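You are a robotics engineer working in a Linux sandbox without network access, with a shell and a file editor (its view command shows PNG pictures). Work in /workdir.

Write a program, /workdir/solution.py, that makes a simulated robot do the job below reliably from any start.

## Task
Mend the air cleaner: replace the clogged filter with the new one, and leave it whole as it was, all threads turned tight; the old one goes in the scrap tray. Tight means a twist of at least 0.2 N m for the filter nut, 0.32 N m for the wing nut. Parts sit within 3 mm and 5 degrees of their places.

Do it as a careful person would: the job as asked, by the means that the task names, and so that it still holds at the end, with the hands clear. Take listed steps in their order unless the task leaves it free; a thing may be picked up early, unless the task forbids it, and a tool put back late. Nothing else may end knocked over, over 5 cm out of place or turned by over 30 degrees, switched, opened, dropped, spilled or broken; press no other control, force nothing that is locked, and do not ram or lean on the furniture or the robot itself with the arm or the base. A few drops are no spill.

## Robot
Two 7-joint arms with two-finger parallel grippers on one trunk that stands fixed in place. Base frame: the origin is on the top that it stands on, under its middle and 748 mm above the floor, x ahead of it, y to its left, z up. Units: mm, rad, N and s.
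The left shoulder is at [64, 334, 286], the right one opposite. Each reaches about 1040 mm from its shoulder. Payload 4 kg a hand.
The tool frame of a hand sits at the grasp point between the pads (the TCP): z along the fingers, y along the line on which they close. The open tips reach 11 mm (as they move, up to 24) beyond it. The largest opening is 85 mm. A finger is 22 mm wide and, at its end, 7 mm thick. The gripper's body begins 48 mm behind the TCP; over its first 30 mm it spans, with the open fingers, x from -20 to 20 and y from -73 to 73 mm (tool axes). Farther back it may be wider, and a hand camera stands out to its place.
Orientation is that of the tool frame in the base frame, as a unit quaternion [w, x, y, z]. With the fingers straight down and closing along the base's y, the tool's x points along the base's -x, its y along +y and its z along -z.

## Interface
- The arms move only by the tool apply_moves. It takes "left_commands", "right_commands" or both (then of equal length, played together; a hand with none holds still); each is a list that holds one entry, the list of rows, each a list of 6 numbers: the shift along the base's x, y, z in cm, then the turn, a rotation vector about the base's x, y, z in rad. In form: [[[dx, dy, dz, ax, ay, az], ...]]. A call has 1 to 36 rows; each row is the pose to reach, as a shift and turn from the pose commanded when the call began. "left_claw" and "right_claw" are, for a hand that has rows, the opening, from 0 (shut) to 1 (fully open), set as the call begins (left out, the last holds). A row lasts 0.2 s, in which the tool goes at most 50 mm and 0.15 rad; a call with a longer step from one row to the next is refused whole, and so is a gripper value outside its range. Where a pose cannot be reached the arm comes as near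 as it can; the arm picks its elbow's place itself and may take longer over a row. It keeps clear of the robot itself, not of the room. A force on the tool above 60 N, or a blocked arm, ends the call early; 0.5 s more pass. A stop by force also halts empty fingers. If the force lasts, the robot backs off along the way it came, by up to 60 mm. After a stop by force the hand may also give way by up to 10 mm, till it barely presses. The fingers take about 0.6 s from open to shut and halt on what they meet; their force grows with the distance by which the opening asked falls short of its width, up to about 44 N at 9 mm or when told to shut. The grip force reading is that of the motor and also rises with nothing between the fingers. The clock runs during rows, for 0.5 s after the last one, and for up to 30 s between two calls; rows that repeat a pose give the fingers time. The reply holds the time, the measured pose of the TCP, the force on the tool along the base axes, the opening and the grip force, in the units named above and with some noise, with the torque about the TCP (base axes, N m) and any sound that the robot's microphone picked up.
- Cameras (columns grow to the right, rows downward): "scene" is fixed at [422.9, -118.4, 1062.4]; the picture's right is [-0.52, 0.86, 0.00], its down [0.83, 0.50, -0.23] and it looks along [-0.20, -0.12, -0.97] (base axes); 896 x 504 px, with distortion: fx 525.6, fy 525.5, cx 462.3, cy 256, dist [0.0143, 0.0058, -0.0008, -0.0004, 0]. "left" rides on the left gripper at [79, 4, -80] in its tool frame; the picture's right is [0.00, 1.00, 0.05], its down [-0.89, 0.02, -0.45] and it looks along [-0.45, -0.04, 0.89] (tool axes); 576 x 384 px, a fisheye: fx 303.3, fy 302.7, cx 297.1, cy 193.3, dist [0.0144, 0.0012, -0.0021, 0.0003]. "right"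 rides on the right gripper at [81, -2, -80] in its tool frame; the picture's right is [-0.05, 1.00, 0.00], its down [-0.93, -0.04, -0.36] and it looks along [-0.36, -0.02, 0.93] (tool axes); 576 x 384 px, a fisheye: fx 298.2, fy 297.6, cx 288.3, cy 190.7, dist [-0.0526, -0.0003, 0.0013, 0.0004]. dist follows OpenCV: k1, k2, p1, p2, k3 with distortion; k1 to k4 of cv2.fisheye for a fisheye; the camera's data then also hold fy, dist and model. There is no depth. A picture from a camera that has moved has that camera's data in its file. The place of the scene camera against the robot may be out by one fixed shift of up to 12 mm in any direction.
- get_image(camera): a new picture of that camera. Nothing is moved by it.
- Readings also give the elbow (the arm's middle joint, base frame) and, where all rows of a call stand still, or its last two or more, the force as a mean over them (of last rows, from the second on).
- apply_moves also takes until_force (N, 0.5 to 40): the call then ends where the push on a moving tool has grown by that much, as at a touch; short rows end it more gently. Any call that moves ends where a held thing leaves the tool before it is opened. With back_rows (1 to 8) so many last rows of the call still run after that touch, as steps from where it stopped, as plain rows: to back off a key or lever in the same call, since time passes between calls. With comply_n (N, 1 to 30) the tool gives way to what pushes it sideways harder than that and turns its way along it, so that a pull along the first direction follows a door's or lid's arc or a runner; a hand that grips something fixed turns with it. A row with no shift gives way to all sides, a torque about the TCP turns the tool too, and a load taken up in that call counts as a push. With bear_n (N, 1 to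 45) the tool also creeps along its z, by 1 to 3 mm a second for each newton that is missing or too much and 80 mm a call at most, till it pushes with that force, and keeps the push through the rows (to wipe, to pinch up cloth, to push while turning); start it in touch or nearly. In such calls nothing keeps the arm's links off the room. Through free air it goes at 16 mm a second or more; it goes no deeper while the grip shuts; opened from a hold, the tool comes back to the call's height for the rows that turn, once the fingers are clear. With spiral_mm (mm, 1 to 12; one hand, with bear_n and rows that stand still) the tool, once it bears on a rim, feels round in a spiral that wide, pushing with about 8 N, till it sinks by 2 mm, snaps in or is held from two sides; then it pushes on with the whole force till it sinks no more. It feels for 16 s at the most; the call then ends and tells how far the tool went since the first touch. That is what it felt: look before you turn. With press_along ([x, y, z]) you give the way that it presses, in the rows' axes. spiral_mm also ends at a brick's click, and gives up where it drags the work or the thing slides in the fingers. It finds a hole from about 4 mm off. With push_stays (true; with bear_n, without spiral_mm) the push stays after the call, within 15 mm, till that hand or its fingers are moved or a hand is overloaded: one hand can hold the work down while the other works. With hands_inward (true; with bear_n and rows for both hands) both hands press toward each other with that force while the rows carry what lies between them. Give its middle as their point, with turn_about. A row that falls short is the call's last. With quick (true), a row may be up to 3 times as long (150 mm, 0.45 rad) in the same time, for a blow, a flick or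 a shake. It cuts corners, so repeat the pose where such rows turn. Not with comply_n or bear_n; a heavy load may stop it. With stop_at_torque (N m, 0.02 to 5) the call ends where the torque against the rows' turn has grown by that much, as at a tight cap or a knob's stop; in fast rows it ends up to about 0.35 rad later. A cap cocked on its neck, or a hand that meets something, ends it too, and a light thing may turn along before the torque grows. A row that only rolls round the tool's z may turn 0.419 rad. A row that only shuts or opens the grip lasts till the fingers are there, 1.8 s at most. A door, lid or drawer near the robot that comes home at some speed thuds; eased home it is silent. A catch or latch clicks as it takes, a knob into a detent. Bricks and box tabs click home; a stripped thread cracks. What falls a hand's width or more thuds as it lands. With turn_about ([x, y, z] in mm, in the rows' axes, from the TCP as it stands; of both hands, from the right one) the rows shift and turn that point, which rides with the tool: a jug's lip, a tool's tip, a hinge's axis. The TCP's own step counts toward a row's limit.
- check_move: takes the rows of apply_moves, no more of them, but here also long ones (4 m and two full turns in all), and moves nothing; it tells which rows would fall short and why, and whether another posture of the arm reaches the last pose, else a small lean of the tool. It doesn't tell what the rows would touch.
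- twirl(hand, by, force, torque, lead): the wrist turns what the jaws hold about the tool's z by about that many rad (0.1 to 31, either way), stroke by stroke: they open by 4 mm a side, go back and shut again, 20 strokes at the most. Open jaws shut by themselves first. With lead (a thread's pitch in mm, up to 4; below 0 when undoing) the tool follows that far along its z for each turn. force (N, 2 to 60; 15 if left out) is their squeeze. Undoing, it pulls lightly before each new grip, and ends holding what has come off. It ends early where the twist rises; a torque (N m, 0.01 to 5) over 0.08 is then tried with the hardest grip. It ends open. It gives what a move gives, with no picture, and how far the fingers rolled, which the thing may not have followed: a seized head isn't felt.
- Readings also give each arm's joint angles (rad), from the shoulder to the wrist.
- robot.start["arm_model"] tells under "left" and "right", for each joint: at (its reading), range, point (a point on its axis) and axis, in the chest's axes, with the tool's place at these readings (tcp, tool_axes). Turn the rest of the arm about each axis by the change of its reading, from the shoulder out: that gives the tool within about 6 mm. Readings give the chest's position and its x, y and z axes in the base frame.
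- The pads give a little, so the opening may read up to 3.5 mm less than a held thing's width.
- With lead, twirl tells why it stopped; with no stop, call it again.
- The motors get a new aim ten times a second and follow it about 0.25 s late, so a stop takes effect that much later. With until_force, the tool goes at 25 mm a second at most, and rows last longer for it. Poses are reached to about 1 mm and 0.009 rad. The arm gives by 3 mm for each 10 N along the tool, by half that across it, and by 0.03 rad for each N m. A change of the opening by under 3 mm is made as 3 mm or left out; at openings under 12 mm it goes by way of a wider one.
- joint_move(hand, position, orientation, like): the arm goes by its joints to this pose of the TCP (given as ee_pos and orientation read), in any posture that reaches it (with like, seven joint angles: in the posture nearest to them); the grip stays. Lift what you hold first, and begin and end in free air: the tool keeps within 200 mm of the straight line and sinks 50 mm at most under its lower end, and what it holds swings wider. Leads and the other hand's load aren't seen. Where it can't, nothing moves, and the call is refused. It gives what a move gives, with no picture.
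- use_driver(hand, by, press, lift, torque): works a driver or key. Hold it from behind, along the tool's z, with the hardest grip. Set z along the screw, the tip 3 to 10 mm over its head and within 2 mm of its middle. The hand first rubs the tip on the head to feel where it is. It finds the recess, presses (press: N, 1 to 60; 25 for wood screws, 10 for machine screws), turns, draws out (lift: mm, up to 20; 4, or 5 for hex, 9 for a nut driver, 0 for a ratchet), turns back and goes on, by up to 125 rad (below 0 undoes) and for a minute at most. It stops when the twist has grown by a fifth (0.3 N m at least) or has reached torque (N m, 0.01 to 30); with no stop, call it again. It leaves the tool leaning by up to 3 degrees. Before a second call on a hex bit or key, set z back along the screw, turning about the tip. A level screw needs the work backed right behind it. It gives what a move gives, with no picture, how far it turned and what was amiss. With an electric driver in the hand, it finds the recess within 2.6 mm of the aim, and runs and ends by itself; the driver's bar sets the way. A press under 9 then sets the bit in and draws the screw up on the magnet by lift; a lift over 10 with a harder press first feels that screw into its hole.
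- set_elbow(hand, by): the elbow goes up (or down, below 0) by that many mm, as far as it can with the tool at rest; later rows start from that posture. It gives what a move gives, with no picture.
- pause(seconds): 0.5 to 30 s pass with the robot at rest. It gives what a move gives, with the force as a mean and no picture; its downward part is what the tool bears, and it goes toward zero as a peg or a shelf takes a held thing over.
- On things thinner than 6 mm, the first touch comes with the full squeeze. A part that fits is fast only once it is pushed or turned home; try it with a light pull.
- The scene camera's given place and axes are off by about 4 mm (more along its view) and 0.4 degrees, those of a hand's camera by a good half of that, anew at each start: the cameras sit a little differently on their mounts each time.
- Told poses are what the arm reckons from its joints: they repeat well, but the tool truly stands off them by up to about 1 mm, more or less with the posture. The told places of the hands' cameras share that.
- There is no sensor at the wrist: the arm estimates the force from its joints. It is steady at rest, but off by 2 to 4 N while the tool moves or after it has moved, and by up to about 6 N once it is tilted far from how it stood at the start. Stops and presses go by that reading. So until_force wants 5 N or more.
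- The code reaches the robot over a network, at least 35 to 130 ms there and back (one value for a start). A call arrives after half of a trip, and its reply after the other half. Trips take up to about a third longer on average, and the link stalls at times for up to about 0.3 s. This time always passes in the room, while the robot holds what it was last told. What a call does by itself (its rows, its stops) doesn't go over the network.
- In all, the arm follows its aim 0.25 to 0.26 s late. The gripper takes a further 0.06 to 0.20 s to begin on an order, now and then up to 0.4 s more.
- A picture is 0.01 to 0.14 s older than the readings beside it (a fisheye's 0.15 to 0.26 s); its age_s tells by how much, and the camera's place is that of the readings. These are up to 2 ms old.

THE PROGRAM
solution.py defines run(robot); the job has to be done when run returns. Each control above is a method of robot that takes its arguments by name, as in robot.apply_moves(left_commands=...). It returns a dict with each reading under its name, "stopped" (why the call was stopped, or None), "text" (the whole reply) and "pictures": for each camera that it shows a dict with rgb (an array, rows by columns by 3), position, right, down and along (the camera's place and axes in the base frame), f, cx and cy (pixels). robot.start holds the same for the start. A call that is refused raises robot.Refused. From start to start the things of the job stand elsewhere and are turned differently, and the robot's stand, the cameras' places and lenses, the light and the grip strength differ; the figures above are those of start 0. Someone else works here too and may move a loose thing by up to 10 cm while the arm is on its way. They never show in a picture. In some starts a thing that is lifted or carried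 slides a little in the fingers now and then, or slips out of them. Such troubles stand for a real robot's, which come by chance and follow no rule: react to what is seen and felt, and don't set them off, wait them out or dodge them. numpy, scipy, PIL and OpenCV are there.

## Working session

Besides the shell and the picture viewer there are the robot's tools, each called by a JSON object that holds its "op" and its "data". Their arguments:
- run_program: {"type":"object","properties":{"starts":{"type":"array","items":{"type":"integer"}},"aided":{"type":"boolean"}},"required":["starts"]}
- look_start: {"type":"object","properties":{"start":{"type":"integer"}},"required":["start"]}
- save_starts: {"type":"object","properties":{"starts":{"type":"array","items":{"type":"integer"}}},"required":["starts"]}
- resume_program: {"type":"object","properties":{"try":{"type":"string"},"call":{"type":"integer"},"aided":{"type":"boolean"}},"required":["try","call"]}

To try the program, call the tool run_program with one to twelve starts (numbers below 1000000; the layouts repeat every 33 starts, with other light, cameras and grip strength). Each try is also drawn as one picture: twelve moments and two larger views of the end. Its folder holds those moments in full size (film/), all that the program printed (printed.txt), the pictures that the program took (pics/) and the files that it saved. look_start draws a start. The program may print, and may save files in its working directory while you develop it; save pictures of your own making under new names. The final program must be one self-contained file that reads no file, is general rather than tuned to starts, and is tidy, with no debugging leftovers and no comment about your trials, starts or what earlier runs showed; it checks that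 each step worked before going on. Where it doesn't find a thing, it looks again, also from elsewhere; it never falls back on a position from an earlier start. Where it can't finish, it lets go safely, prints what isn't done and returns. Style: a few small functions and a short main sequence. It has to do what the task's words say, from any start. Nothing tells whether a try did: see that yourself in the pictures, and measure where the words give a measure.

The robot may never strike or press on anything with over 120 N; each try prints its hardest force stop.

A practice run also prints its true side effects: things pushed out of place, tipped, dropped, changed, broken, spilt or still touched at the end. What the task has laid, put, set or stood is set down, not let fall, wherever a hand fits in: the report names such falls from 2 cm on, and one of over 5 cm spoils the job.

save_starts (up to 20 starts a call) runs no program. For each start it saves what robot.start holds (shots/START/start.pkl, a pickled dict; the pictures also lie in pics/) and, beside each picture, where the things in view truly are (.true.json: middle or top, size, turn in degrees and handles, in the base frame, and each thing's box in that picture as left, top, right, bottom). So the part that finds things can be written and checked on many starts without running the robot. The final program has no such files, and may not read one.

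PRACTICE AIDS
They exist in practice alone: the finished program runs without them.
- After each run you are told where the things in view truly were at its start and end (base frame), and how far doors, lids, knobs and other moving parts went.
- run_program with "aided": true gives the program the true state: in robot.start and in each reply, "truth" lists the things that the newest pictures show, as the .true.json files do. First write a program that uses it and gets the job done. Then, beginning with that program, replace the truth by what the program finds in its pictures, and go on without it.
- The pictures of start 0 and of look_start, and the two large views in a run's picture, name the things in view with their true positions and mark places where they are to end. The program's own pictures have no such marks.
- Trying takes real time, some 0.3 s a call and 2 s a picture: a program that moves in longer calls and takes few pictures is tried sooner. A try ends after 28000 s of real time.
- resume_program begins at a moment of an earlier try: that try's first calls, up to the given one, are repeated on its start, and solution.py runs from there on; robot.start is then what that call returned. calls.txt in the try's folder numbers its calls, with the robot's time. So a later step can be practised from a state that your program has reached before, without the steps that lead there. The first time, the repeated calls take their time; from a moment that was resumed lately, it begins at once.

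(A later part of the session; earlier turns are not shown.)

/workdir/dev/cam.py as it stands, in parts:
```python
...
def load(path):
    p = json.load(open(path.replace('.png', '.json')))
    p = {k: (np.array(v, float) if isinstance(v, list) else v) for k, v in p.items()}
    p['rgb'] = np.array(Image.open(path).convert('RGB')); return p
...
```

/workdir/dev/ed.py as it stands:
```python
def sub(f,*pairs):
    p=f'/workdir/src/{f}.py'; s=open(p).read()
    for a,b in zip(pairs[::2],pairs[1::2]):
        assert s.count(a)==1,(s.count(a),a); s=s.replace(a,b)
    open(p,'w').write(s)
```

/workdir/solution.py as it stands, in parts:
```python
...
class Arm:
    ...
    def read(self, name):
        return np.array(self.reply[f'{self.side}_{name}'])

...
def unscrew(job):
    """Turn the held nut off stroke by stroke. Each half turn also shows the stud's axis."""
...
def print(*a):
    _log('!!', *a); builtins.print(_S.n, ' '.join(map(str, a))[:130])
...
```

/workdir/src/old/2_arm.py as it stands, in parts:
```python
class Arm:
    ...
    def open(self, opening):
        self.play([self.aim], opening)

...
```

```bash
cd /workdir; cat src/4_job.py
```

```text
class Job:
    """The arms, the parts, and what has been learned about the bench."""

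    def __init__(self, robot):
        self.arms = [Arm(robot, 'left'), Arm(robot, 'right')]
        self.wing_nut = Part('wing nut', is_dark, lathe(HUB) + block_pair(*WINGS), waist=17.6, seat=142, tight=0.32)
        self.cover = Part('filter cover', is_red, lathe(COVER), waist=45, seat=48)
        self.nut = Part('filter nut', is_brass, lathe(NUT), waist=26.2, seat=108, tight=0.2)
        self.old = Part('clogged filter', is_dull, lathe(FILTER), waist=56, seat=48)
        self.new = Part('new filter', is_orange, lathe(FILTER), waist=56, seat=48)
        self.tray = Part('scrap tray', is_blue, lathe(TRAY))
        self.parts = [self.wing_nut, self.cover, self.nut, self.old, self.new]
        for part in self.parts:
            part.on_stud = part is not self.new
        self.bench = 0.0                               # z of the bench
        self.scale = 1.0                               # size of this air cleaner against the nominal one
        self.stud = np.zeros(2)                        # x, y of the stud
        self.main = None                               # the arm that works at the stud
        self.stroke = None                             # yaws between which that hand rolls there
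        self.bare = np.ones_like(BENCH_MIDDLE)         # cells of BENCH_GRID that are free of fixed things
        self.relay = None                              # a place kept free for passing a part between the hands
        self.failures = 0                              # of the present step
        self.troubles = Trouble, robot.Refused
        self.random = np.random.default_rng(0)

    def resize(self, scale):
        self.scale = scale
        for part in self.parts:
            part.resize(scale)

    @property
    def stud_tip(self):
        return self.bench + STUD_HEIGHT * self.scale

    @property
    def cruise(self):
        return self.stud_tip + 60

    def at_stud(self, z, yaw):
        return np.r_[self.stud, z, yaw, 0]

    def seated(self, part):
        """The height of the TCP when it holds the part on its seat."""
        return self.bench + part.seat + part.grip

    def doubt(self, size=None):
        """Noise for merits, so that a step that failed is tried another way."""
        return self.random.normal(0, 3 * self.failures, size)

    def standing(self, but):
        """What stands on the bench, as upright cylinders: x, y, radius, top."""
        loose = [part.cylinder() for part in self.parts + [self.tray]
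                 if part is not but and not part.on_stud and not part.lost]
        columns = [(*arm.foot, 50, 600) for arm in self.arms]
        return np.array(loose + columns + TRUNK + [(*self.stud, self.cover.radius, self.stud_tip)])

    def obstacles(self, but):
        """Those cylinders and, as thin ones, all unknown things, taken to rise steeply from their edges."""
        inside = ndimage.distance_transform_edt(~self.bare)[::2, ::2] * CELL
        unknown = np.dstack([BENCH_GRID[::2, ::2], 0 * inside, self.bench + 1.7 * inside])[inside > 0]
        return np.r_[unknown, self.standing(but)]


# ---------------------------------------------------------------- planning

def gaps(pose, discs, obstacles):
    """For each disc that rides on the hand and each obstacle near: the gap beside it, the disc's z, its top."""
    near = obstacles[norm(obstacles[:, :2] - pose[:2], axis=1) < 160 + 250 * abs(pose[4]) + 1000 * obstacles[:, 2]]
    points = pose[:3] + attitude(*pose[3:]).apply(discs[:, :3])
    beside = cdist(points[:, :2], near[:, :2]) - discs[:, 3:] - near[:, 2]
    return beside, points[:, 2:] - discs[:, 3:] * abs(np.sin(pose[4])), near[:, 3]


def safe_height(job, arm, pose, obstacles):
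    """The least z at which the hand and its load are well clear of everything round a pose."""
    discs = np.r_[HAND, np.pad(arm.cargo[::5], ((0, 0), (0, 1)))] if arm.load else HAND
    beside, heights, tops = gaps(pose, discs, obstacles)
    needed = np.clip(np.where(beside < 25, tops, job.bench), job.bench + 15, job.stud_tip) + 12
    return pose[2] + (needed - heights).max()


def merit(job, arm, pose, obstacles):
    """How well the hand fits into a pose: above zero if it is clear and not cramped, -inf if out of reach."""
    twist = abs(pose[3] - arm.bearing(pose))
    if twist > 2.3 or not (arm.reaches(pose) and arm.reaches(at_height(pose, job.cruise))):
        return -np.inf
    beside, heights, tops = gaps(pose, HAND, obstacles)
    gap = np.maximum(beside, heights - tops).min()
    cramp = max(CRAMPED - norm(drawn_back(pose, TOOL_LENGTH)[:2] - arm.foot), 0)
    ease = min(gap, 15) - 3 * twist - 10 * abs(pose[4]) - cramp / 5
    return 25 + ease - 100 * (gap < 2) - 45 * (cramp > 0) + job.doubt()


def holds(job, part, at, ways, obstacles):
    """The holds within reach on a part that rests in a pose, for some ways (arm, lean, end lean)."""
    for arm, lean, end_lean in ways:
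        twists = TWISTS
        if part.winged or at[4] == LYING:
            turns = [0] if at[4] == LYING and lean != end_lean else [0, np.pi] if at[4] else [np.pi / 2, -np.pi / 2]
            twists = wrap(at[3] - arm.bearing(at) + np.array(turns))
        for yaw in arm.bearing(at) + twists:
            pose = part.grip_pose(at, yaw, lean)
            hold = Hold(merit(job, arm, pose, obstacles), arm, pose, end_lean)
            if np.isfinite(hold.merit):
                yield hold


def ways_forward(job, at, wish):
    """The ways to hold a part that bring it nearer to being upright in the wished (arm, lean)."""
    return [(arm, *TURN_OVER) for arm in job.arms] if at[4] else [(*wish, wish[1])]


def best_hold(job, part, at, wish):
    """A hold that is a way forward if one fits in, else the best by which the part can be moved."""
    forward = ways_forward(job, at, wish)
    ways = forward + [(arm, lean, lean) for arm in job.arms for lean in LEANS]
    found = list(holds(job, part, at, ways, job.obstacles(part)))
    if not found:
        raise Trouble(f'no hand can get to the {part.name} or to its place')
    return max(found, key=lambda hold: hold.merit + 40 * ((hold.arm, hold.pose[4], hold.end_lean) in forward))


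def free_places(job, part, spare_relay):
    """Clear places on the bench, the roomiest and handiest first."""
    room = ndimage.distance_transform_edt(job.bare) * CELL
    for x, y, radius, _ in job.standing(part):
        room = np.minimum(room, norm(BENCH_GRID - [x, y], axis=-1) - radius - 15)
    merits = np.minimum(room - part.radius, 50) - norm((BENCH_GRID - [230, job.stud[1]]) * [0.2, 0.04], axis=-1)
    if spare_relay:
        merits -= np.maximum(part.radius + 100 - norm(BENCH_GRID - job.relay, axis=-1), 0)
    usable = (room > part.radius + 10) & (BENCH_GRID[..., 0] > 0) & (BENCH_GRID % 15 == 0).all(-1)
    return BENCH_GRID[usable][np.argsort(job.doubt(usable.sum()) - merits[usable])]


def placement(job, arm, xy, floor, obstacles):
    """The best way to set the arm's load down at xy: merit, the hand's pose, and the pose the part then has."""
    part, lean = arm.load, arm.hold.end_lean
    points = attitude(0, lean).apply(arm.cargo)
    low, high = points.min(0), points.max(0)
    z = floor + max(-low[2], tip_depth(arm.read('grip_width'), lean))
    poses = [np.array([*xy - (low[0] + high[0]) / 2 * heading(yaw), z, yaw, lean]) for yaw in arm.bearing(xy) + TWISTS]
    merits = [merit(job, arm, pose, obstacles) for pose in poses]
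    pose = poses[np.argmax(merits)]
    if lean == arm.hold.pose[4]:
        yaw, tilt = part.pose[3] + pose[3] - arm.hold.pose[3], part.pose[4]
    else:
        yaw, tilt = pose[3], part.pose[4] - LYING
    return max(merits), pose, np.r_[xy, floor + (high[2] - low[2]) / 2, yaw, tilt, 0]


# ---------------------------------------------------------------- moving about

def travel(job, arm, pose, **options):
    """Move toward a pose, ending as low as is safe: empty high above everything, loaded no higher than need be."""
    arm.parked = False
    if not arm.load:
        arm.unwind()
    obstacles = job.obstacles(arm.load)
    for path in arm.routes(pose):
        heights = ndimage.maximum_filter1d([safe_height(job, arm, point, obstacles) for point in path], 3)
        path[:, 2] = ndimage.grey_closing(heights, 5) if arm.load else np.maximum(path[:, 2], job.cruise)
        path = [arm.aim, *path, at_height(pose, max(pose[2], heights[-1]))]
        if arm.count_reachable(path) == len(path):
            return arm.play(spaced(path, 20 if arm.load or pose[2] < job.cruise else 35), **options)
    raise Trouble(f'the {arm.side} arm has no way to where it has to go')


def park(job, arm):
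    if not arm.parked:
        travel(job, arm, np.array([200, 700 * arm.outward, 400, 1.2 * arm.outward, 0]))
        arm.parked = True


def go(job, arm, pose, **options):
    """Travel, with the other arm out of the way."""
    for other in job.arms:
        if other is not arm:
            park(job, other)
    travel(job, arm, pose, **options)


# ---------------------------------------------------------------- finding things

def sight(job, views, part, region):
    """Update the pose of a loose part from pictures. True if it was seen in the region."""
    for other in job.parts:
        if other is not part and not other.on_stud and not other.lost:
            region = region & ~within(other.pose, other.radius)
    floor = job.bench + np.where(within(job.stud, 25), part.seat, TRAY_FLOOR * within(job.tray.pose, 55))
    score, pose = fit(views, part, region, floor, part.rests())
    part.lost = score < 0.42
    if not part.lost:
        part.pose, part.on_stud = pose, norm(pose[:2] - job.stud) < 10
    return not part.lost


def look_closely(job, arm, part):
    return sight(job, [arm.look()], part, within(part.pose, 25 + part.radius))


def overlook(job, xy):
    """A picture of a place from well above it, by the hand that is better placed."""
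    xy = np.array([np.clip(xy[0], 200, 340), xy[1]])
    arm = min(job.arms, key=lambda arm: abs(norm(xy - arm.foot) - 430) + 120 * arm.parked)
    xy = arm.foot + np.clip(norm(xy - arm.foot), 320, 600) * heading(arm.bearing(xy))
    go(job, arm, np.r_[xy, job.cruise + 40, 0, 0])
    return arm.look()


def search(job, part):
    """Look for a loose thing, first round where it was, then all over the bench."""
    last = part.pose[:2] + [40, 0]
    for xy in [last, *sorted(LOOKOUTS, key=lambda xy: norm(xy - last))]:
        views = [overlook(job, xy + [0, side]) for side in (-45, 45)]
        if find_tray(views, part, job.bench) if part is job.tray else sight(job, views, part, within(xy, 320)):
            return
    raise Trouble(f'the {part.name} was not found')


def recognise(job, views):
    """Find the air cleaner, its rough size, the tray and the new filter. True if all were seen."""
    found = []
    for scale in (0.94, 1.0, 1.07):
        job.resize(scale)
        floor = np.full(job.bare.shape, job.bench + job.cover.seat)
        found.append((*fit(views, job.cover, BENCH_GRID[..., 0] > 0, floor, job.cover.rests()[:1]), scale))
    score, pose, scale = max(found, key=lambda result: result[0])
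    job.stud = pose[:2]
    job.resize(scale)
    return score > 0.33 and find_tray(views, job.tray, job.bench) and sight(job, views, job.new, ~within(job.stud, 60))


def survey(job):
    """Look over the bench with both hands, map it, and choose the arm that works at the stud."""
    views = []
    for arm in sorted(job.arms, key=lambda arm: -arm.aim[1] * arm.outward):
        travel(job, arm, np.array([300, 420 * arm.outward, 400, 0, 0]))
        views.append(arm.look())
    for arm in job.arms:
        go(job, arm, np.array([300, 130 * arm.outward, 400, 0, 0]))
        views.append(arm.look())
    if not recognise(job, views) and not recognise(job, views + [overlook(job, xy) for xy in LOOKOUTS]):
        raise Trouble('the air cleaner, the tray or the new filter was not found')
    job.bare = np.sum([view.bare_bench() for view in views], 0) >= 2
    job.bare |= within(job.new.pose, 50) | within(job.tray.pose, 100)
    job.main = min(job.arms, key=lambda arm: abs(norm(job.stud - arm.foot) - 470))


def feel_bench(job):
    """Choose a place that both hands can get to, and feel the bench's height there."""
    obstacles = job.obstacles(None)
    for xy in free_places(job, job.old, spare_relay=False):
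        at = np.r_[xy, job.bench + job.old.height / 2, 0, 0, 0]
        fitting = {arm: [hold for hold in holds(job, job.old, at, [(arm, 0, 0)], obstacles) if hold.merit > 0]
                   for arm in job.arms}
        if all(fitting.values()):
            pose = max(fitting[job.main], key=lambda hold: hold.merit).pose
            go(job, job.main, at_height(pose, job.cruise), opening=0)
            job.relay, job.bench = xy, job.main.feel_top(0, 25)
            return
    raise Trouble('there is no free place on the bench')


def find_stroke(job):
    """The half turn over the stud, or as much of it as there is, that strains the arm least."""
    arm, z = job.main, job.seated(job.nut)
    low, high = (way * (arm.count_reachable([job.at_stud(z, way * k) for k in range(33)]) - 1) for way in (-0.1, 0.1))
    length = min(np.pi, high - low)
    if length < 2.4:
        raise Trouble('the hand has no room to turn the nuts')
    slack = min(0.3, (high - low - length) / 2)
    first = np.clip(arm.bearing(job.stud) - length / 2, low + slack, high - length - slack)
    return first, first + length


def look_at_wings(job, yaw):
    """Find the wing nut on the stud. Returns the yaw in the stroke at which the fingers fit beside its wings."""
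    part, (first, last) = job.wing_nut, job.stroke
    job.main.line(job.at_stud(job.cruise, yaw), rate=0.14)
    part.pose[:3] = *job.stud, job.stud_tip
    floor = np.full(job.bare.shape, job.bench + part.seat)
    score, part.pose = fit([job.main.look()], part, within(job.stud, 25), floor, part.rests()[:1])
    if score < 0.3:
        raise Trouble('the wing nut was not seen on the stud')
    return np.clip(first - 0.2 + (part.pose[3] + np.pi / 2 - first + 0.2) % np.pi, first, last)


def measure_cleaner(job):
    """Find the hand's stroke over the stud, the stud's place from both sides, and the cleaner's size by touch."""
    arm, places = job.main, []
    go(job, arm, job.at_stud(job.cruise, arm.bearing(job.stud) / 2), opening=85)
    job.stroke = find_stroke(job)
    for yaw in job.stroke[::-1]:
        beside_wings = look_at_wings(job, yaw)
        places.append(job.wing_nut.pose[:2].copy())
    job.stud = np.mean(places, 0)
    arm.line(job.at_stud(job.cruise, beside_wings), wait=3, opening=28)
    growth = (arm.feel_top(job.bench + job.wing_nut.seat, 35) - job.bench) / job.wing_nut.seat
    if abs(growth - 1) > 0.1:
        raise Trouble('the cover was not felt where it was seen')
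    job.resize(job.scale * growth)


# ---------------------------------------------------------------- taking and setting down

def unscrew(job):
    """Turn the held nut off stroke by stroke. Each half turn also shows the stud's axis."""
    arm, (first, last), z = job.main, job.stroke, job.main.aim[2]
    for _ in range(30):
        start = arm.pose
        z += PITCH * (last - start[3]) / (2 * np.pi)
        arm.line(np.r_[arm.aim[:2], z, last, 0], rate=0.3)
        middle = (start[:2] + arm.pose[:2]) / 2
        if arm.load_is_free():
            return
        if last - start[3] > 2.7:
            job.stud = (job.stud + middle) / 2
        arm.regrasp(part, job.at_stud(z, first))
    raise Trouble(f'the {arm.load.name} does not come off')


def take_off(job, part):
    """Take the uppermost part off the stud."""
    arm, yaw = job.main, job.stroke[0] if part.tight else np.mean(job.stroke)
    go(job, arm, job.at_stud(job.cruise, yaw))
    if part.winged:
        yaw = look_at_wings(job, yaw)
    arm.align(job.at_stud(job.cruise, yaw), opening=opening_for(part.waist))
    arm.to_height(job.seated(part) + 30)
    if arm.touch(job.seated(part)) and arm.aim[2] > job.seated(part) + 3:
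        raise Trouble(f'the fingers do not get round the {part.name}')
    part.pose[4] = 0
    arm.grasp(part)
    if part.tight:
        unscrew(job)
    part.pose = np.r_[job.stud, arm.pose[2] - part.grip + part.height / 2, arm.aim[3] + np.pi / 2, 0, 0]
    arm.carry(Hold(0, arm, np.r_[arm.aim[:4], 0], 0))
    arm.to_height(job.stud_tip + part.grip + 12, step=10)
    return arm


def approach(job, part, wish):
    """Bring a hand over a loose part and look. Returns the hold on it, or None if it is not as it was."""
    tilt, plan = part.pose[4], best_hold(job, part, part.pose, wish)
    go(job, plan.arm, at_height(plan.pose, plan.pose[2] + 45), opening=85)
    if not look_closely(job, plan.arm, part) or part.pose[4] != tilt:
        return None
    found = holds(job, part, part.pose, [(plan.arm, plan.pose[4], plan.end_lean)], job.obstacles(part))
    return next((hold for hold in found if (abs(hold.pose - plan.pose) < [12, 12, 12, 0.15, 0.1]).all()), None)


def pick(job, part, wish):
    """Take a part from wherever it is. Returns the arm that holds it."""
    for _ in range(TRIES):
        if part.lost:
            search(job, part)
        if part.on_stud:
            return take_off(job, part)
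        hold = approach(job, part, wish)
        if hold:
            arm = hold.arm
            arm.align(hold.pose, opening=opening_for(part.width(part.pose)))
            if arm.touch(hold.pose[2]):
                arm.to_height(arm.aim[2] + 3)
            if arm.aim[2] < hold.pose[2] + 10:
                arm.grasp(part)
                arm.carry(hold)
                return arm
    raise Trouble(f'the {part.name} could not be picked up')


def set_down(job, arm, pose, landing):
    """Lower the held part by touch, let go, and see that it is there."""
    part = arm.load
    go(job, arm, pose)
    if not arm.touch(pose[2] - 10) or arm.aim[2] > pose[2] + 20:
        job.bare &= ~within(pose, 30)
        raise Trouble(f'the {part.name} found no footing')
    part.pose = landing
    arm.release()
    if not look_closely(job, arm, part):
        search(job, part)


def stow(job, arm, wish):
    """Set the held part down at a clear place from which it can get on toward the wished hand."""
    part, obstacles = arm.load, job.obstacles(arm.load)
    for xy in free_places(job, part, spare_relay=arm is wish[0]):
        fitness, pose, landing = placement(job, arm, xy, job.bench, obstacles)
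        later = holds(job, part, landing, ways_forward(job, landing, wish), obstacles)
        if fitness > 0 and any(hold.merit > 0 for hold in later):
            return set_down(job, arm, pose, landing)
    raise Trouble(f'there is no free place for the {part.name}')


def fetch(job, part, wish):
    """Get the part upright into the wished (arm, lean), setting it down in between if need be."""
    for _ in range(TRIES):
        arm = pick(job, part, wish)
        if not part.pose[4] and (arm, arm.hold.end_lean) == wish:
            return
        stow(job, arm, wish)
    raise Trouble(f'the {part.name} could not be got into the right hand')


def put_aside(job, part):
    """Take a part off the stud and stand it on the bench; one that fell there can stay for now."""
    if part.lost:
        search(job, part)
    if part.on_stud:
        stow(job, take_off(job, part), (job.main, 0))


def scrap(job, part):
    """Stand a part in the tray, and see that it is in it."""
    search(job, job.tray)
    if part.lost:
        search(job, part)
    if norm(part.pose[:2] - job.tray.pose[:2]) < 40 and not part.on_stud:
        return
    floor = job.bench + TRAY_FLOOR
    hold = best_hold(job, part, np.r_[job.tray.pose[:2], floor + part.height / 2, 0, 0, 0], (job.main, 0))
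    fetch(job, part, (hold.arm, hold.end_lean))
    set_down(job, hold.arm, *placement(job, hold.arm, job.tray.pose[:2], floor, job.obstacles(part))[1:])
    search(job, job.tray)
    if norm(part.pose[:2] - job.tray.pose[:2]) > 40:
        raise Trouble(f'the {part.name} is not in the tray')


# ---------------------------------------------------------------- assembling

def lower_onto_stud(job, part):
    """Lower the held part over the stud, feeling for the hole if it lands on something."""
    arm, seated = job.main, job.seated(part)
    pose = job.at_stud(seated, job.stroke[1] if part.tight else np.mean(job.stroke))
    go(job, arm, pose)
    arm.align(pose)
    arm.touch(seated - 6)
    if arm.pose[2] > (job.stud_tip + part.grip - 2.2 if part.tight else seated + 4):
        arm.play([arm.aim] * 2, bear_n=8, spiral_mm=6)
    if arm.pose[2] > seated + 20:
        raise Trouble(f'the {part.name} does not go over the stud')


def start_thread(job, part):
    """Give the held nut its first half turn round the stud, pressing lightly, and feel that it holds."""
    arm, (x, y) = job.main, job.main.aim[:2] - job.stud
    turns = np.linspace(0, job.stroke[0] - arm.aim[3], 14)[1:]
    places = job.stud + np.hypot(x, y) * heading(np.arctan2(y, x) + turns)
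    arm.play([np.r_[xy, arm.aim[2], arm.aim[3] + turn, 0] for xy, turn in zip(places, turns)], bear_n=5)
    arm.to_height(arm.aim[2] + 2)
    if arm.load_is_free():
        raise Trouble(f'the {part.name} did not catch the thread')


def screw_down(job, part):
    """Run the nut down; where it drags, go on bit by bit until its twist has stayed well over what is asked."""
    arm, (first, last) = job.main, job.stroke
    z, excess = job.seated(part) + 1.5, 0
    arm.align(job.at_stud(z, first), opening=opening_for(part.waist))
    for _ in range(30):
        arm.regrasp(part, job.at_stud(z + PITCH / 2, last))
        drags = excess or arm.line(job.at_stud(z, first), rate=0.25, stop_at_torque=0.3)
        while drags and arm.aim[3] > first + 0.05:
            arm.line(arm.aim - [0, 0, 0, 0.12, 0])
            excess = max(0, excess + arm.read('ft_torque')[2] - part.tight - 0.1)
            if excess > 1.2:
                return
    raise Trouble(f'the {part.name} does not get tight')


def put_on(job, part):
    """Put a part on the stud, turn it tight if it is a nut, and feel that it is down on its seat."""
    arm, top = job.main, job.bench + part.seat + part.height
    put_aside(job, part)
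    fetch(job, part, (arm, 0))
    lower_onto_stud(job, part)
    if part.tight:
        start_thread(job, part)
    part.on_stud = True
    if part.tight:
        screw_down(job, part)
    arm.release()
    across_wings = part.winged * np.copysign(np.pi / 2, np.mean(job.stroke) - arm.aim[3])
    arm.align(job.at_stud(top, arm.aim[3] + across_wings), opening=14)
    if abs(arm.feel_top(top, 15) - top) > 2.5:
        raise Trouble(f'the {part.name} is not down on its seat')


# ---------------------------------------------------------------- the job

def free_hands(job):
    for arm in job.arms:
        if arm.load and arm.load.on_stud:
            arm.release()
        elif arm.load:
            stow(job, arm, (arm, 0))


def withdraw(job):
    for arm in job.arms:
        park(job, arm)


def attempt(job, step, *parts):
    """Do a step; after trouble, put down what is held and try again. True if it was done."""
    for job.failures in range(TRIES):
        try:
            free_hands(job)
            step(job, *parts)
            return True
        except job.troubles as trouble:
            print(f'{step.__name__}: {trouble}')
    return False


def run(robot):
    job = Job(robot)
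    steps = [(survey,), (feel_bench,), (measure_cleaner,),
             (put_aside, job.wing_nut), (put_aside, job.cover), (put_aside, job.nut), (scrap, job.old),
             (put_on, job.new), (put_on, job.nut), (put_on, job.cover), (put_on, job.wing_nut)]
    while steps and attempt(job, *steps[0]):
        steps.pop(0)
    attempt(job, withdraw)
    for step, *parts in steps:
        print('Not done:', step.__name__.replace('_', ' '), *(f'the {part.name}' for part in parts))
```

```bash
cd /workdir/dev; cat ed.py; cat build.py; cat ../src/9_debug.py; python - <<'E'
from ed import sub
sub('4_job','def unscrew(job):','def unscrew(job, part):',"        unscrew(job)\n","        unscrew(job, part)\n","f'the {arm.load.name} does not come off'","f'the {part.name} does not come off'","(*arm.foot, 50, 600)","(*arm.foot, 61, 600)")
E
cd ..; python dev/build.py final; python -m pyflakes solution.py; python -m pylint --version; python -m ruff --version; nproc
```

```text
def sub(f,*pairs):
    p=f'/workdir/src/{f}.py'; s=open(p).read()
    for a,b in zip(pairs[::2],pairs[1::2]):
        assert s.count(a)==1,(s.count(a),a); s=s.replace(a,b)
    open(p,'w').write(s)
import sys,zlib,base64
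mode=sys.argv[1]
fs=['1_head','2_arm','3_vision','4_job']+(['9_debug'] if mode!='final' else [])
s='\n\n\n'.join(open(f'/workdir/src/{f}.py').read().strip('\n') for f in fs)+'\n'
if mode=='exp':  # build.py exp STATE.pkl < body
    blob=base64.b64encode(zlib.compress(open(sys.argv[2],'rb').read())).decode()
    s+=f'def _run(robot):\n    job = _restore(robot, "{blob}")\n'+''.join('    '+l for l in sys.stdin)
open('/workdir/solution.py','w').write(s); compile(s,'s','exec'); print(len(s.split('\n')),'lines')
import sys, json, time, traceback, builtins, pickle
_run = run
def _f(v, n=1): return ' '.join(f'{x:.{n}f}' for x in np.ravel(v))
def _log(*a): builtins.print(*a, file=open('log.txt', 'a'))
def print(*a):
    _log('!!', *a); builtins.print(_S.n, ' '.join(map(str, a))[:130])
class _Spy:
    def __init__(s, robot):
        s.robot, s.start, s.Refused, s.n, s.last, s.T = robot, robot.start, robot.Refused, 0, robot.start, {}
    def where(s):
        names = [f.name for f in traceback.extract_stack()[:-2]]
        names = [n for n in names[len(names) - names[::-1].index('run'):] if n not in ('play', 'attempt', '<lambda>', '<listcomp>', '<genexpr>', 'line', 'to_height', 'go', 'fetch')]
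        return '/'.join(names[-3:])
    def apply_moves(s, **kw):
        r = s.last = s.robot.apply_moves(**kw); s.n += 1
        h = 'left' if 'left_commands' in kw else 'right'; g = lambda k: r[f'{h}_{k}']
        e = Rotation.from_quat(np.roll(g('orientation'), -1)).as_euler('ZYX')
        extra = [l for l in r['text'].split('\n') if not l.startswith(('left_', 'right_', 'chest', 'clock')) and 'joints allow' not in l and 'stops so far' not in l]
        extra = [re.sub(r'stopped in row.*force on the tool changed.*', 'TOUCH', re.sub(r'stopped in row.*torque grew.*', 'TORQUE', l)) for l in extra]
        _log(f"{s.n} {r['clock']:.0f} {h[0]} {s.where()} p={_f(g('ee_pos'))} y={e[0]:.2f}" + (f" l={e[1]:.2f}" if abs(e[1]) > .02 else '') + f" F={_f(g('contact_force'), 0)} Tz={g('ft_torque')[2]:.2f} w={g('grip_width')}" + (f" q={_f(g('joint angles'))}" if s.where().endswith('travel') or extra[:1] not in ([], ['TOUCH'], ['TORQUE']) else ''), *extra)
        return r
    def check_move(s, **kw):
        r = s.robot.check_move(**kw); s.n += 1
        if 'every row' not in r['text']: _log(s.n, 'check', s.where(), re.sub(r'(, \d+)+', '..', r['text'])[:150])
        return r
    def get_image(s, camera):
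        r = s.robot.get_image(camera=camera); s.n += 1
        T = r.get('truth', []); s.T.update({t['name']: t for t in T})
        part = None; f = sys._getframe()
        while f and part is None: part = f.f_locals.get('part'); f = f.f_back
        name = getattr(part, 'name', None)
        json.dump(dict(n=s.n, cam=camera, where=s.where(), part=name, truth=T, **{k: s.last.get(f'{camera}_{k}') for k in ('ee_pos', 'orientation', 'grip_width')}), o := open('views.jsonl', 'a'), default=lambda a: np.array(a).tolist()); o.write('\n'); o.close()
        return r
    def __getattr__(s, k):
        def call(**kw):
            r = getattr(s.robot, k)(**kw); s.n += 1; _log(s.n, k, kw, r.get('clock'), r.get(f"{kw.get('hand')}_joint angles"), r.get(f"{kw.get('hand')}_ee_pos"), r.get('stopped')); return r
        return call
_fit, _attempt = fit, attempt
def fit(views, part, *a):
    t0 = time.process_time(); sc, po = _fit(views, part, *a); t = _S.T.get(part.name)
    _log(_S.n, f'FIT {part.name} x{len(views)} {sc:.2f} at {_f(po[:3], 0)} yaw={np.degrees(po[3]):.0f} tilt={np.degrees(po[4]):.0f} {time.process_time() - t0:.0f}s', f"| err={_f(po[:3] - t['centre'])} yaw={t['yaw']} tilt={t['tilt']}" if t else '')
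    return sc, po
def attempt(job, step, *parts):
    state = dict(job={k: getattr(job, k) for k in ('bench', 'scale', 'stud', 'stroke', 'relay')}, bare=np.packbits(job.bare), main=job.main and job.arms.index(job.main), arms=[(np.median(a.camera_errors, 0) if a.camera_errors else None, a.parked) for a in job.arms], parts=[(p.pose, p.on_stud, p.lost) for p in job.parts + [job.tray]])
    pickle.dump(state, open(f'state_{_S.n}.pkl', 'wb'))
    _log('==', _S.n, step.__name__, *[p.name for p in parts], f'bench={job.bench:.1f} scale={job.scale:.3f} stud={_f(job.stud)}', _f(job.stroke or 0, 2))
    return _attempt(job, step, *parts)
def _restore(robot, blob):
    import zlib, base64
    state = pickle.loads(zlib.decompress(base64.b64decode(blob))); job = Job(robot); job.__dict__.update(state['job']); job.resize(job.scale)
    job.bare = np.unpackbits(state['bare'])[:job.bare.size].reshape(job.bare.shape) > 0; job.main = job.arms[state['main']]
    for a, (e, a.parked) in zip(job.arms, state['arms']): a.camera_errors = [e] * 3
    for p, (p.pose, p.on_stud, p.lost) in zip(job.parts + [job.tray], state['parts']): pass
    return job
def run(robot):
    global _S
    _S = _Spy(robot)
    try: _run(_S); builtins.print('END cpu', round(time.process_time()))
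    except Exception as e:
        _log(traceback.format_exc()); builtins.print('FAIL', repr(e)[:200])
1019 lines
2
python3.13: No module named pyflakes
python3.13: No module named pylint
python3.13: No module named ruff
```

```bash
cd /workdir; cat > dev/lint.py <<'E'
import symtable, builtins, sys, re
s=open('/workdir/solution.py').read(); t=symtable.symtable(s,'s','exec')
g={x.get_name() for x in t.get_symbols() if x.is_assigned() or x.is_imported() or x.is_namespace()}
used=set()
def walk(t):
    for x in t.get_symbols():
        if x.is_referenced() and (x.is_global() or t.get_type()=='module' or t.get_name()=='top'):
            used.add(x.get_name())
            if x.get_name() not in g and not hasattr(builtins,x.get_name()): print('undefined',x.get_name(),'in',t.get_name())
    for c in t.get_children(): walk(c)
walk(t); print('unused',g-used)
for m in set(re.findall(r'    def (\w+)',s)):
    if len(re.findall(r'\.'+m+r'\b',s))==0 and m!='__init__': print('unused method',m)
print('longest',max(map(len,s.split('\n'))))
E
python dev/lint.py; python dev/build.py debug
```

```text
unused {'run'}
longest 120
1081 lines
```

{"op": "run_program", "data": {"starts": [132,141,143,144,145,148,150,153,154,162,149,135], "aided": true}}

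```text
start 132: the program ran to its end; ended at 175 s after 106 calls; force stops 0; side effects: none; picture: runs/024_start132/film.png
truly, at the start (base frame, mm): new filter middle [157.0, -571.0, 23.0], turned 0.0 degrees; filter cover middle [83.0, -187.0, 90.0], turned 83.0 degrees; wing nut middle [83.0, -187.0, 151.0], turned -115.0 degrees; cleaner scrap top [175.0, 66.0, -4.0], turned 66.0 degrees
truly, at the end (base frame, mm): new filter middle [157.0, -571.0, 23.0], turned 0.0 degrees; filter cover middle [83.0, -187.0, 90.0], turned 83.0 degrees; wing nut middle [83.0, -187.0, 151.0], turned -65.0 degrees; cleaner scrap top [175.0, 66.0, -4.0], turned 66.0 degrees
54 put_aside: the left arm stopped: out of reach
67 put_aside: the left arm stopped: out of reach
76 put_aside: the left arm stopped: out of reach
85 put_aside: the left arm stopped: out of reach
94 put_aside: the left arm stopped: out of reach
103 put_aside: the left arm stopped: out of reach
106 Not done: put aside the wing nut
106 Not done: put aside the filter cover
106 Not done: put aside the filter nut
106 Not done: scrap the clogged filter
106 Not done: put on the new filter
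106 Not done: put on the filter nut
106 Not done: put on the filter cover
106 Not done: put on the wing nut
END cpu 17

start 141: the program ran to its end; ended at 925 s after 451 calls; force stops 0; side effects: none; picture: runs/024_start141/film.png
truly, at the start (base frame, mm): new filter middle [308.0, -555.0, 22.0], turned 14.0 degrees; filter cover middle [208.0, -257.0, 82.0], turned 85.0 degrees; wing nut middle [208.0, -257.0, 136.0], turned 85.0 degrees; cleaner scrap top [152.0, 67.0, -2.0], turned 86.0 degrees
truly, at the end (base frame, mm): filter cover middle [208.0, -256.0, 82.0], turned 90.0 degrees; wing nut middle [208.0, -257.0, 136.0], turned 83.0 degrees; clogged filter middle [151.0, 67.0, 26.0], turned 129.0 degrees; cleaner scrap top [152.0, 67.0, -2.0], turned 86.0 degrees
END cpu 22

start 143: the program ran to its end; ended at 478 s after 272 calls; force stops 0; side effects: none; picture: runs/024_start143/film.png
truly, at the start (base frame, mm): new filter middle [65.0, -205.0, 28.0], turned -152.0 degrees; filter cover middle [179.0, -138.0, 93.0], turned 93.0 degrees; wing nut middle [179.0, -138.0, 151.0], turned 93.0 degrees; cleaner scrap top [134.0, 109.0, 2.0], turned 104.0 degrees
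truly, at the end (base frame, mm): new filter middle [65.0, -205.0, 28.0], turned -152.0 degrees; filter cover middle [315.0, -164.0, 45.0], turned 106.0 degrees; filter nut middle [301.0, 150.0, 6.0], turned -21.0 degrees; wing nut middle [224.0, -285.0, 8.0], turned 124.0 degrees; clogged filter middle [134.0, 110.0, 32.0], turned 141.0 degrees; cleaner scrap top [134.0, 109.0, 2.0], turned 104.0 degrees
245 put_on: the left arm has no way to where it has to go
250 put_on: the left arm has no way to where it has to go
255 put_on: the left arm has no way to where it has to go
260 put_on: the left arm has no way to where it has to go
265 put_on: the left arm has no way to where it has to go
270 put_on: the left arm has no way to where it has to go
272 Not done: put on the new filter
272 Not done: put on the filter nut
272 Not done: put on the filter cover
272 Not done: put on the wing nut
END cpu 17

start 144: the program ran to its end; ended at 822 s after 448 calls; force stops 0; side effects: none; picture: runs/024_start144/film.png
truly, at the start (base frame, mm): new filter middle [271.0, -296.0, 19.0], turned -105.0 degrees; filter cover middle [175.0, -137.0, 79.0], turned 95.0 degrees; wing nut middle [175.0, -137.0, 135.0], turned 76.0 degrees; cleaner scrap top [160.0, 86.0, -5.0], turned 94.0 degrees
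truly, at the end (base frame, mm): filter cover middle [175.0, -138.0, 79.0], turned 95.0 degrees; wing nut middle [175.0, -137.0, 133.0], turned 159.0 degrees; clogged filter middle [158.0, 87.0, 23.0], turned 140.0 degrees
END cpu 18

start 145: the program ran to its end; ended at 967 s after 508 calls; force stops 0; side effects: none; picture: runs/024_start145/film.png
truly, at the start (base frame, mm): new filter middle [160.0, -202.0, 25.0], turned 81.0 degrees; filter cover middle [165.0, 140.0, 89.0], turned 86.0 degrees; wing nut middle [165.0, 140.0, 145.0], turned 122.0 degrees; cleaner scrap top [262.0, 389.0, 1.0], turned 61.0 degrees; scrap tray middle [262.0, 389.0, 15.0], turned 61.0 degrees
truly, at the end (base frame, mm): new filter middle [166.0, 140.0, 72.0], turned 114.0 degrees; filter cover middle [165.0, 140.0, 89.0], turned 86.0 degrees; wing nut middle [165.0, 140.0, 144.0], turned -168.0 degrees; clogged filter middle [260.0, 392.0, 30.0], turned 150.0 degrees; cleaner scrap top [262.0, 389.0, 1.0], turned 61.0 degrees
225 scrap: the right arm has no way to where it has to go
END cpu 24

start 148: the program ran to its end; ended at 935 s after 446 calls; force stops 0; side effects: none; picture: runs/024_start148/film.png
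truly, at the start (base frame, mm): new filter middle [202.0, 10.0, 29.0], turned 179.0 degrees; filter cover middle [205.0, 305.0, 99.0], turned 96.0 degrees; wing nut middle [205.0, 305.0, 160.0], turned 3.0 degrees; cleaner scrap top [158.0, 614.0, 1.0], turned 124.0 degrees
truly, at the end (base frame, mm): new filter middle [205.0, 305.0, 80.0], turned 159.0 degrees; filter cover middle [206.0, 305.0, 99.0], turned 100.0 degrees; filter nut middle [205.0, 305.0, 121.0], turned 100.0 degrees; wing nut middle [205.0, 305.0, 160.0], turned -150.0 degrees; clogged filter middle [156.0, 614.0, 33.0], turned -101.0 degrees; scrap tray middle [158.0, 614.0, 15.0], turned 124.0 degrees
219 scrap: the clogged filter slipped out of the hand
END cpu 29

start 150: the program ran to its end; ended at 852 s after 407 calls; force stops 0; side effects: none; picture: runs/024_start150/film.png
truly, at the start (base frame, mm): new filter middle [281.0, 163.0, 22.0], turned -4.0 degrees; filter cover middle [209.0, 301.0, 89.0], turned 86.0 degrees; wing nut middle [209.0, 301.0, 149.0], turned 86.0 degrees; cleaner scrap top [166.0, 581.0, -5.0], turned 100.0 degrees; scrap tray middle [166.0, 581.0, 9.0], turned 100.0 degrees
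truly, at the end (base frame, mm): new filter middle [210.0, 301.0, 72.0], turned -23.0 degrees; filter cover middle [210.0, 302.0, 89.0], turned 85.0 degrees; filter nut middle [209.0, 301.0, 111.0], turned 85.0 degrees; wing nut middle [209.0, 301.0, 149.0], turned 44.0 degrees; clogged filter middle [164.0, 583.0, 26.0], turned -127.0 degrees; cleaner scrap top [166.0, 581.0, -5.0], turned 100.0 degrees; scrap tray middle [166.0, 581.0, 9.0], turned 100.0 degrees
END cpu 16

start 153: the program ran to its end; ended at 2364 s after 1618 calls; force stops 7, the hardest at 77 N; side effects: cleaner base is still touched; picture: runs/024_start153/film.png
truly, at the start (base frame, mm): new filter middle [144.0, -246.0, 24.0], turned -70.0 degrees; filter cover middle [216.0, 90.0, 85.0], turned 89.0 degrees; wing nut middle [216.0, 90.0, 139.0], turned 89.0 degrees; cleaner scrap top [250.0, 388.0, -1.0], turned 93.0 degrees; scrap tray middle [250.0, 388.0, 12.0], turned 93.0 degrees
truly, at the end (base frame, mm): new filter middle [216.0, 90.0, 69.0], turned -92.0 degrees; filter cover middle [301.0, -510.0, 40.0], turned -17.0 degrees; filter nut middle [216.0, 90.0, 105.0], turned -141.0 degrees; wing nut middle [314.0, -151.0, 5.0], turned -125.0 degrees; clogged filter middle [249.0, 387.0, 27.0], turned 162.0 degrees; cleaner scrap top [250.0, 388.0, -1.0], turned 93.0 degrees; scrap tray middle [250.0, 388.0, 12.0], turned 93.0 degrees; leaflet middle [-160.0, -33.0, 123.0], turned 89.0 degrees
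821 put_on: the filter nut does not get tight
891 put_on: the filter nut slipped out of the hand
903 put_on: the filter nut slipped out of the hand
1518 put_on: the filter nut does not get tight
1604 put_on: the filter nut slipped out of the hand
1606 put_on: the right arm stopped: stopped in row 3 (right hand): the force on the tool passed its limit at 77 N (the readings are fro
1608 withdraw: the right arm stopped: stopped in row 3 (right hand): the force on the tool passed its limit at 74 N (the readings are f
1610 withdraw: the right arm stopped: stopped in row 3 (right hand): the force on the tool passed its limit at 76 N (the readings are f
1612 withdraw: the right arm stopped: stopped in row 3 (right hand): the force on the tool passed its limit at 75 N (the readings are f
1614 withdraw: the right arm stopped: stopped in row 3 (right hand): the force on the tool passed its limit at 73 N (the readings are f
1616 withdraw: the right arm stopped: stopped in row 3 (right hand): the force on the tool passed its limit at 74 N (the readings are f
1618 withdraw: the right arm stopped: stopped in row 3 (right hand): the force on the tool passed its limit at 74 N (the readings are f
1618 Not done: put on the filter nut
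1618 Not done: put on the filter cover
1618 Not done: put on the wing nut
END cpu 27

start 154: the program ran to its end; ended at 69 s after 36 calls; force stops 6, the hardest at 100 N; side effects: none; picture: runs/024_start154/film.png
truly, at the start (base frame, mm): new filter middle [99.0, 94.0, 26.0], turned -2.0 degrees; filter cover middle [56.0, -129.0, 87.0], turned -88.0 degrees; wing nut middle [56.0, -129.0, 140.0], turned -88.0 degrees; cleaner scrap top [221.0, -405.0, 1.0], turned -57.0 degrees; leaflet middle [345.0, -46.0, 139.0], turned -86.0 degrees; scrap tray middle [221.0, -405.0, 14.0], turned -57.0 degrees
truly, at the end (base frame, mm): new filter middle [99.0, 94.0, 26.0], turned -2.0 degrees; filter cover middle [56.0, -129.0, 87.0], turned -88.0 degrees; wing nut middle [56.0, -129.0, 140.0], turned -88.0 degrees; cleaner scrap top [176.0, -480.0, 1.0], turned -22.0 degrees
24 feel_bench: the left arm stopped: stopped in row 26 (left hand): the force on the tool passed its limit at 72 N (the readings are 
26 feel_bench: the left arm stopped: stopped in row 6 (left hand): the force on the tool passed its limit at 80 N (the readings are f
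28 feel_bench: the left arm stopped: stopped in row 3 (left hand): the force on the tool passed its limit at 84 N (the readings are f
30 feel_bench: the left arm stopped: stopped in row 7 (left hand): the force on the tool passed its limit at 71 N (the readings are f
32 feel_bench: the left arm stopped: stopped in row 3 (left hand): the force on the tool passed its limit at 78 N (the readings are f
34 feel_bench: the left arm stopped: stopped in row 5 (left hand): the force on the tool passed its limit at 100 N (the readings are 
36 Not done: feel bench
36 Not done: measure cleaner
36 Not done: put aside the wing nut
36 Not done: put aside the filter cover
36 Not done: put aside the filter nut
36 Not done: scrap the clogged filter
36 Not done: put on the new filter
36 Not done: put on the filter nut
36 Not done: put on the filter cover
36 Not done: put on the wing nut
END cpu 17

start 162: the program ran to its end; ended at 1576 s after 838 calls; force stops 0; side effects: none; picture: runs/024_start162/film.png
truly, at the start (base frame, mm): new filter middle [80.0, 150.0, 21.0], turned 84.0 degrees; filter cover middle [155.0, -66.0, 84.0], turned -85.0 degrees; wing nut middle [155.0, -66.0, 140.0], turned -85.0 degrees; cleaner scrap top [239.0, -375.0, -5.0], turned -132.0 degrees; leaflet middle [470.0, -79.0, 134.0], turned -101.0 degrees; scrap tray middle [239.0, -375.0, 9.0], turned -132.0 degrees
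truly, at the end (base frame, mm): new filter middle [155.0, -66.0, 68.0], turned -40.0 degrees; filter cover middle [330.0, 210.0, 37.0], turned -35.0 degrees; filter nut middle [247.0, -136.0, 5.0], turned 41.0 degrees; wing nut middle [283.0, -44.0, 1.0], turned 125.0 degrees; clogged filter middle [238.0, -376.0, 25.0], turned -1.0 degrees; cleaner scrap top [239.0, -375.0, -5.0], turned -132.0 degrees
180 put_aside: the filter nut slipped out of the hand
255 put_on: the new filter slipped out of the hand
293 put_on: the new filter slipped out of the hand
386 put_on: the filter nut could not be picked up
476 put_on: the filter nut could not be picked up
566 put_on: the filter nut could not be picked up
656 put_on: the filter nut could not be picked up
746 put_on: the filter nut could not be picked up
836 put_on: the filter nut could not be picked up
838 Not done: put on the filter nut
838 Not done: put on the filter cover
838 Not done: put on the wing nut
END cpu 61

start 149: the program ran to its end; ended at 545 s after 277 calls; force stops 5, the hardest at 109 N; side effects: none; picture: runs/024_start149/film.png
truly, at the start (base frame, mm): new filter middle [220.0, 385.0, 28.0], turned 139.0 degrees; filter cover middle [121.0, 164.0, 91.0], turned -85.0 degrees; wing nut middle [121.0, 164.0, 147.0], turned -85.0 degrees; cleaner scrap top [139.0, -148.0, 3.0], turned -83.0 degrees; leaflet middle [428.0, 75.0, 122.0], turned -102.0 degrees
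truly, at the end (base frame, mm): new filter middle [21.0, 475.0, 28.0], turned -170.0 degrees; filter cover middle [331.0, -210.0, 45.0], turned -141.0 degrees; filter nut middle [137.0, -149.0, 69.0], turned -43.0 degrees; wing nut middle [198.0, 291.0, 9.0], turned 108.0 degrees; clogged filter middle [138.0, -148.0, 32.0], turned -126.0 degrees; cleaner scrap top [139.0, -148.0, 3.0], turned -83.0 degrees; leaflet middle [123.0, 596.0, 122.0], turned -82.0 degrees
172 put_aside: the filter nut slipped out of the hand
245 put_on: the right arm has no way to where it has to go
248 put_on: the right arm stopped: stopped in row 30 (right hand): the force on the tool passed its limit at 76 N (the readings are fr
250 put_on: the right arm stopped: stopped in row 4 (right hand): the force on the tool passed its limit at 60 N (the readings are fro
254 put_on: the left arm stopped: stopped in row 24 (left hand): the force on the tool passed its limit at 109 N (the readings are fro
273 put_on: the left arm stopped: stopped in row 13 (left hand): the force on the tool passed its limit at 74 N (the readings are from
275 put_on: the left arm stopped: stopped in row 5 (left hand): the force on the tool passed its limit at 80 N (the readings are from 
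277 Not done: put on the new filter
277 Not done: put on the filter nut
277 Not done: put on the filter cover
277 Not done: put on the wing nut
END cpu 16

start 135: the program ran to its end; ended at 577 s after 318 calls; force stops 0; side effects: air cleaner leaflet is still touched; picture: runs/024_start135/film.png
truly, at the start (base frame, mm): new filter middle [91.0, 215.0, 25.0], turned 140.0 degrees; filter cover middle [113.0, 84.0, 95.0], turned -86.0 degrees; wing nut middle [113.0, 84.0, 156.0], turned -86.0 degrees; cleaner scrap top [199.0, -166.0, -4.0], turned -77.0 degrees; leaflet middle [429.0, 115.0, 131.0], turned -88.0 degrees; scrap tray middle [199.0, -166.0, 9.0], turned -77.0 degrees
truly, at the end (base frame, mm): new filter middle [91.0, 215.0, 25.0], turned 140.0 degrees; filter cover middle [315.0, -480.0, 43.0], turned 163.0 degrees; filter nut middle [335.0, -146.0, 1.0], turned 131.0 degrees; wing nut middle [150.0, 211.0, 3.0], turned -55.0 degrees; clogged filter middle [198.0, -167.0, 28.0], turned -84.0 degrees; leaflet middle [150.0, 371.0, 157.0], turned -51.0 degrees
181 put_aside: the filter nut found no footing
183 put_aside: the filter nut slipped out of the hand
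252 scrap: the clogged filter slipped out of the hand
296 put_on: the right arm stopped: stopped in row 27 (right hand): the arm was blocked (hand on something outside); the commanded pose
297 put_on: row 1 steps farther than a row can; nothing moved
298 put_on: row 1 steps farther than a row can; nothing moved
299 put_on: row 1 steps farther than a row can; nothing moved
300 put_on: row 1 steps farther than a row can; nothing moved
301 put_on: row 1 steps farther than a row can; nothing moved
302 withdraw: row 1 steps farther than a row can; nothing moved
303 withdraw: row 1 steps farther than a row can; nothing moved
304 withdraw: row 1 steps farther than a row can; nothing moved
305 withdraw: row 1 steps farther than a row can; nothing moved
306 withdraw: row 1 steps farther than a row can; nothing moved
307 withdraw: row 1 steps farther than a row can; nothing moved
307 Not done: put on the new filter
307 Not done: put on the filter nut
307 Not done: put on the filter cover
307 Not done: put on the wing nut
END cpu 33
```

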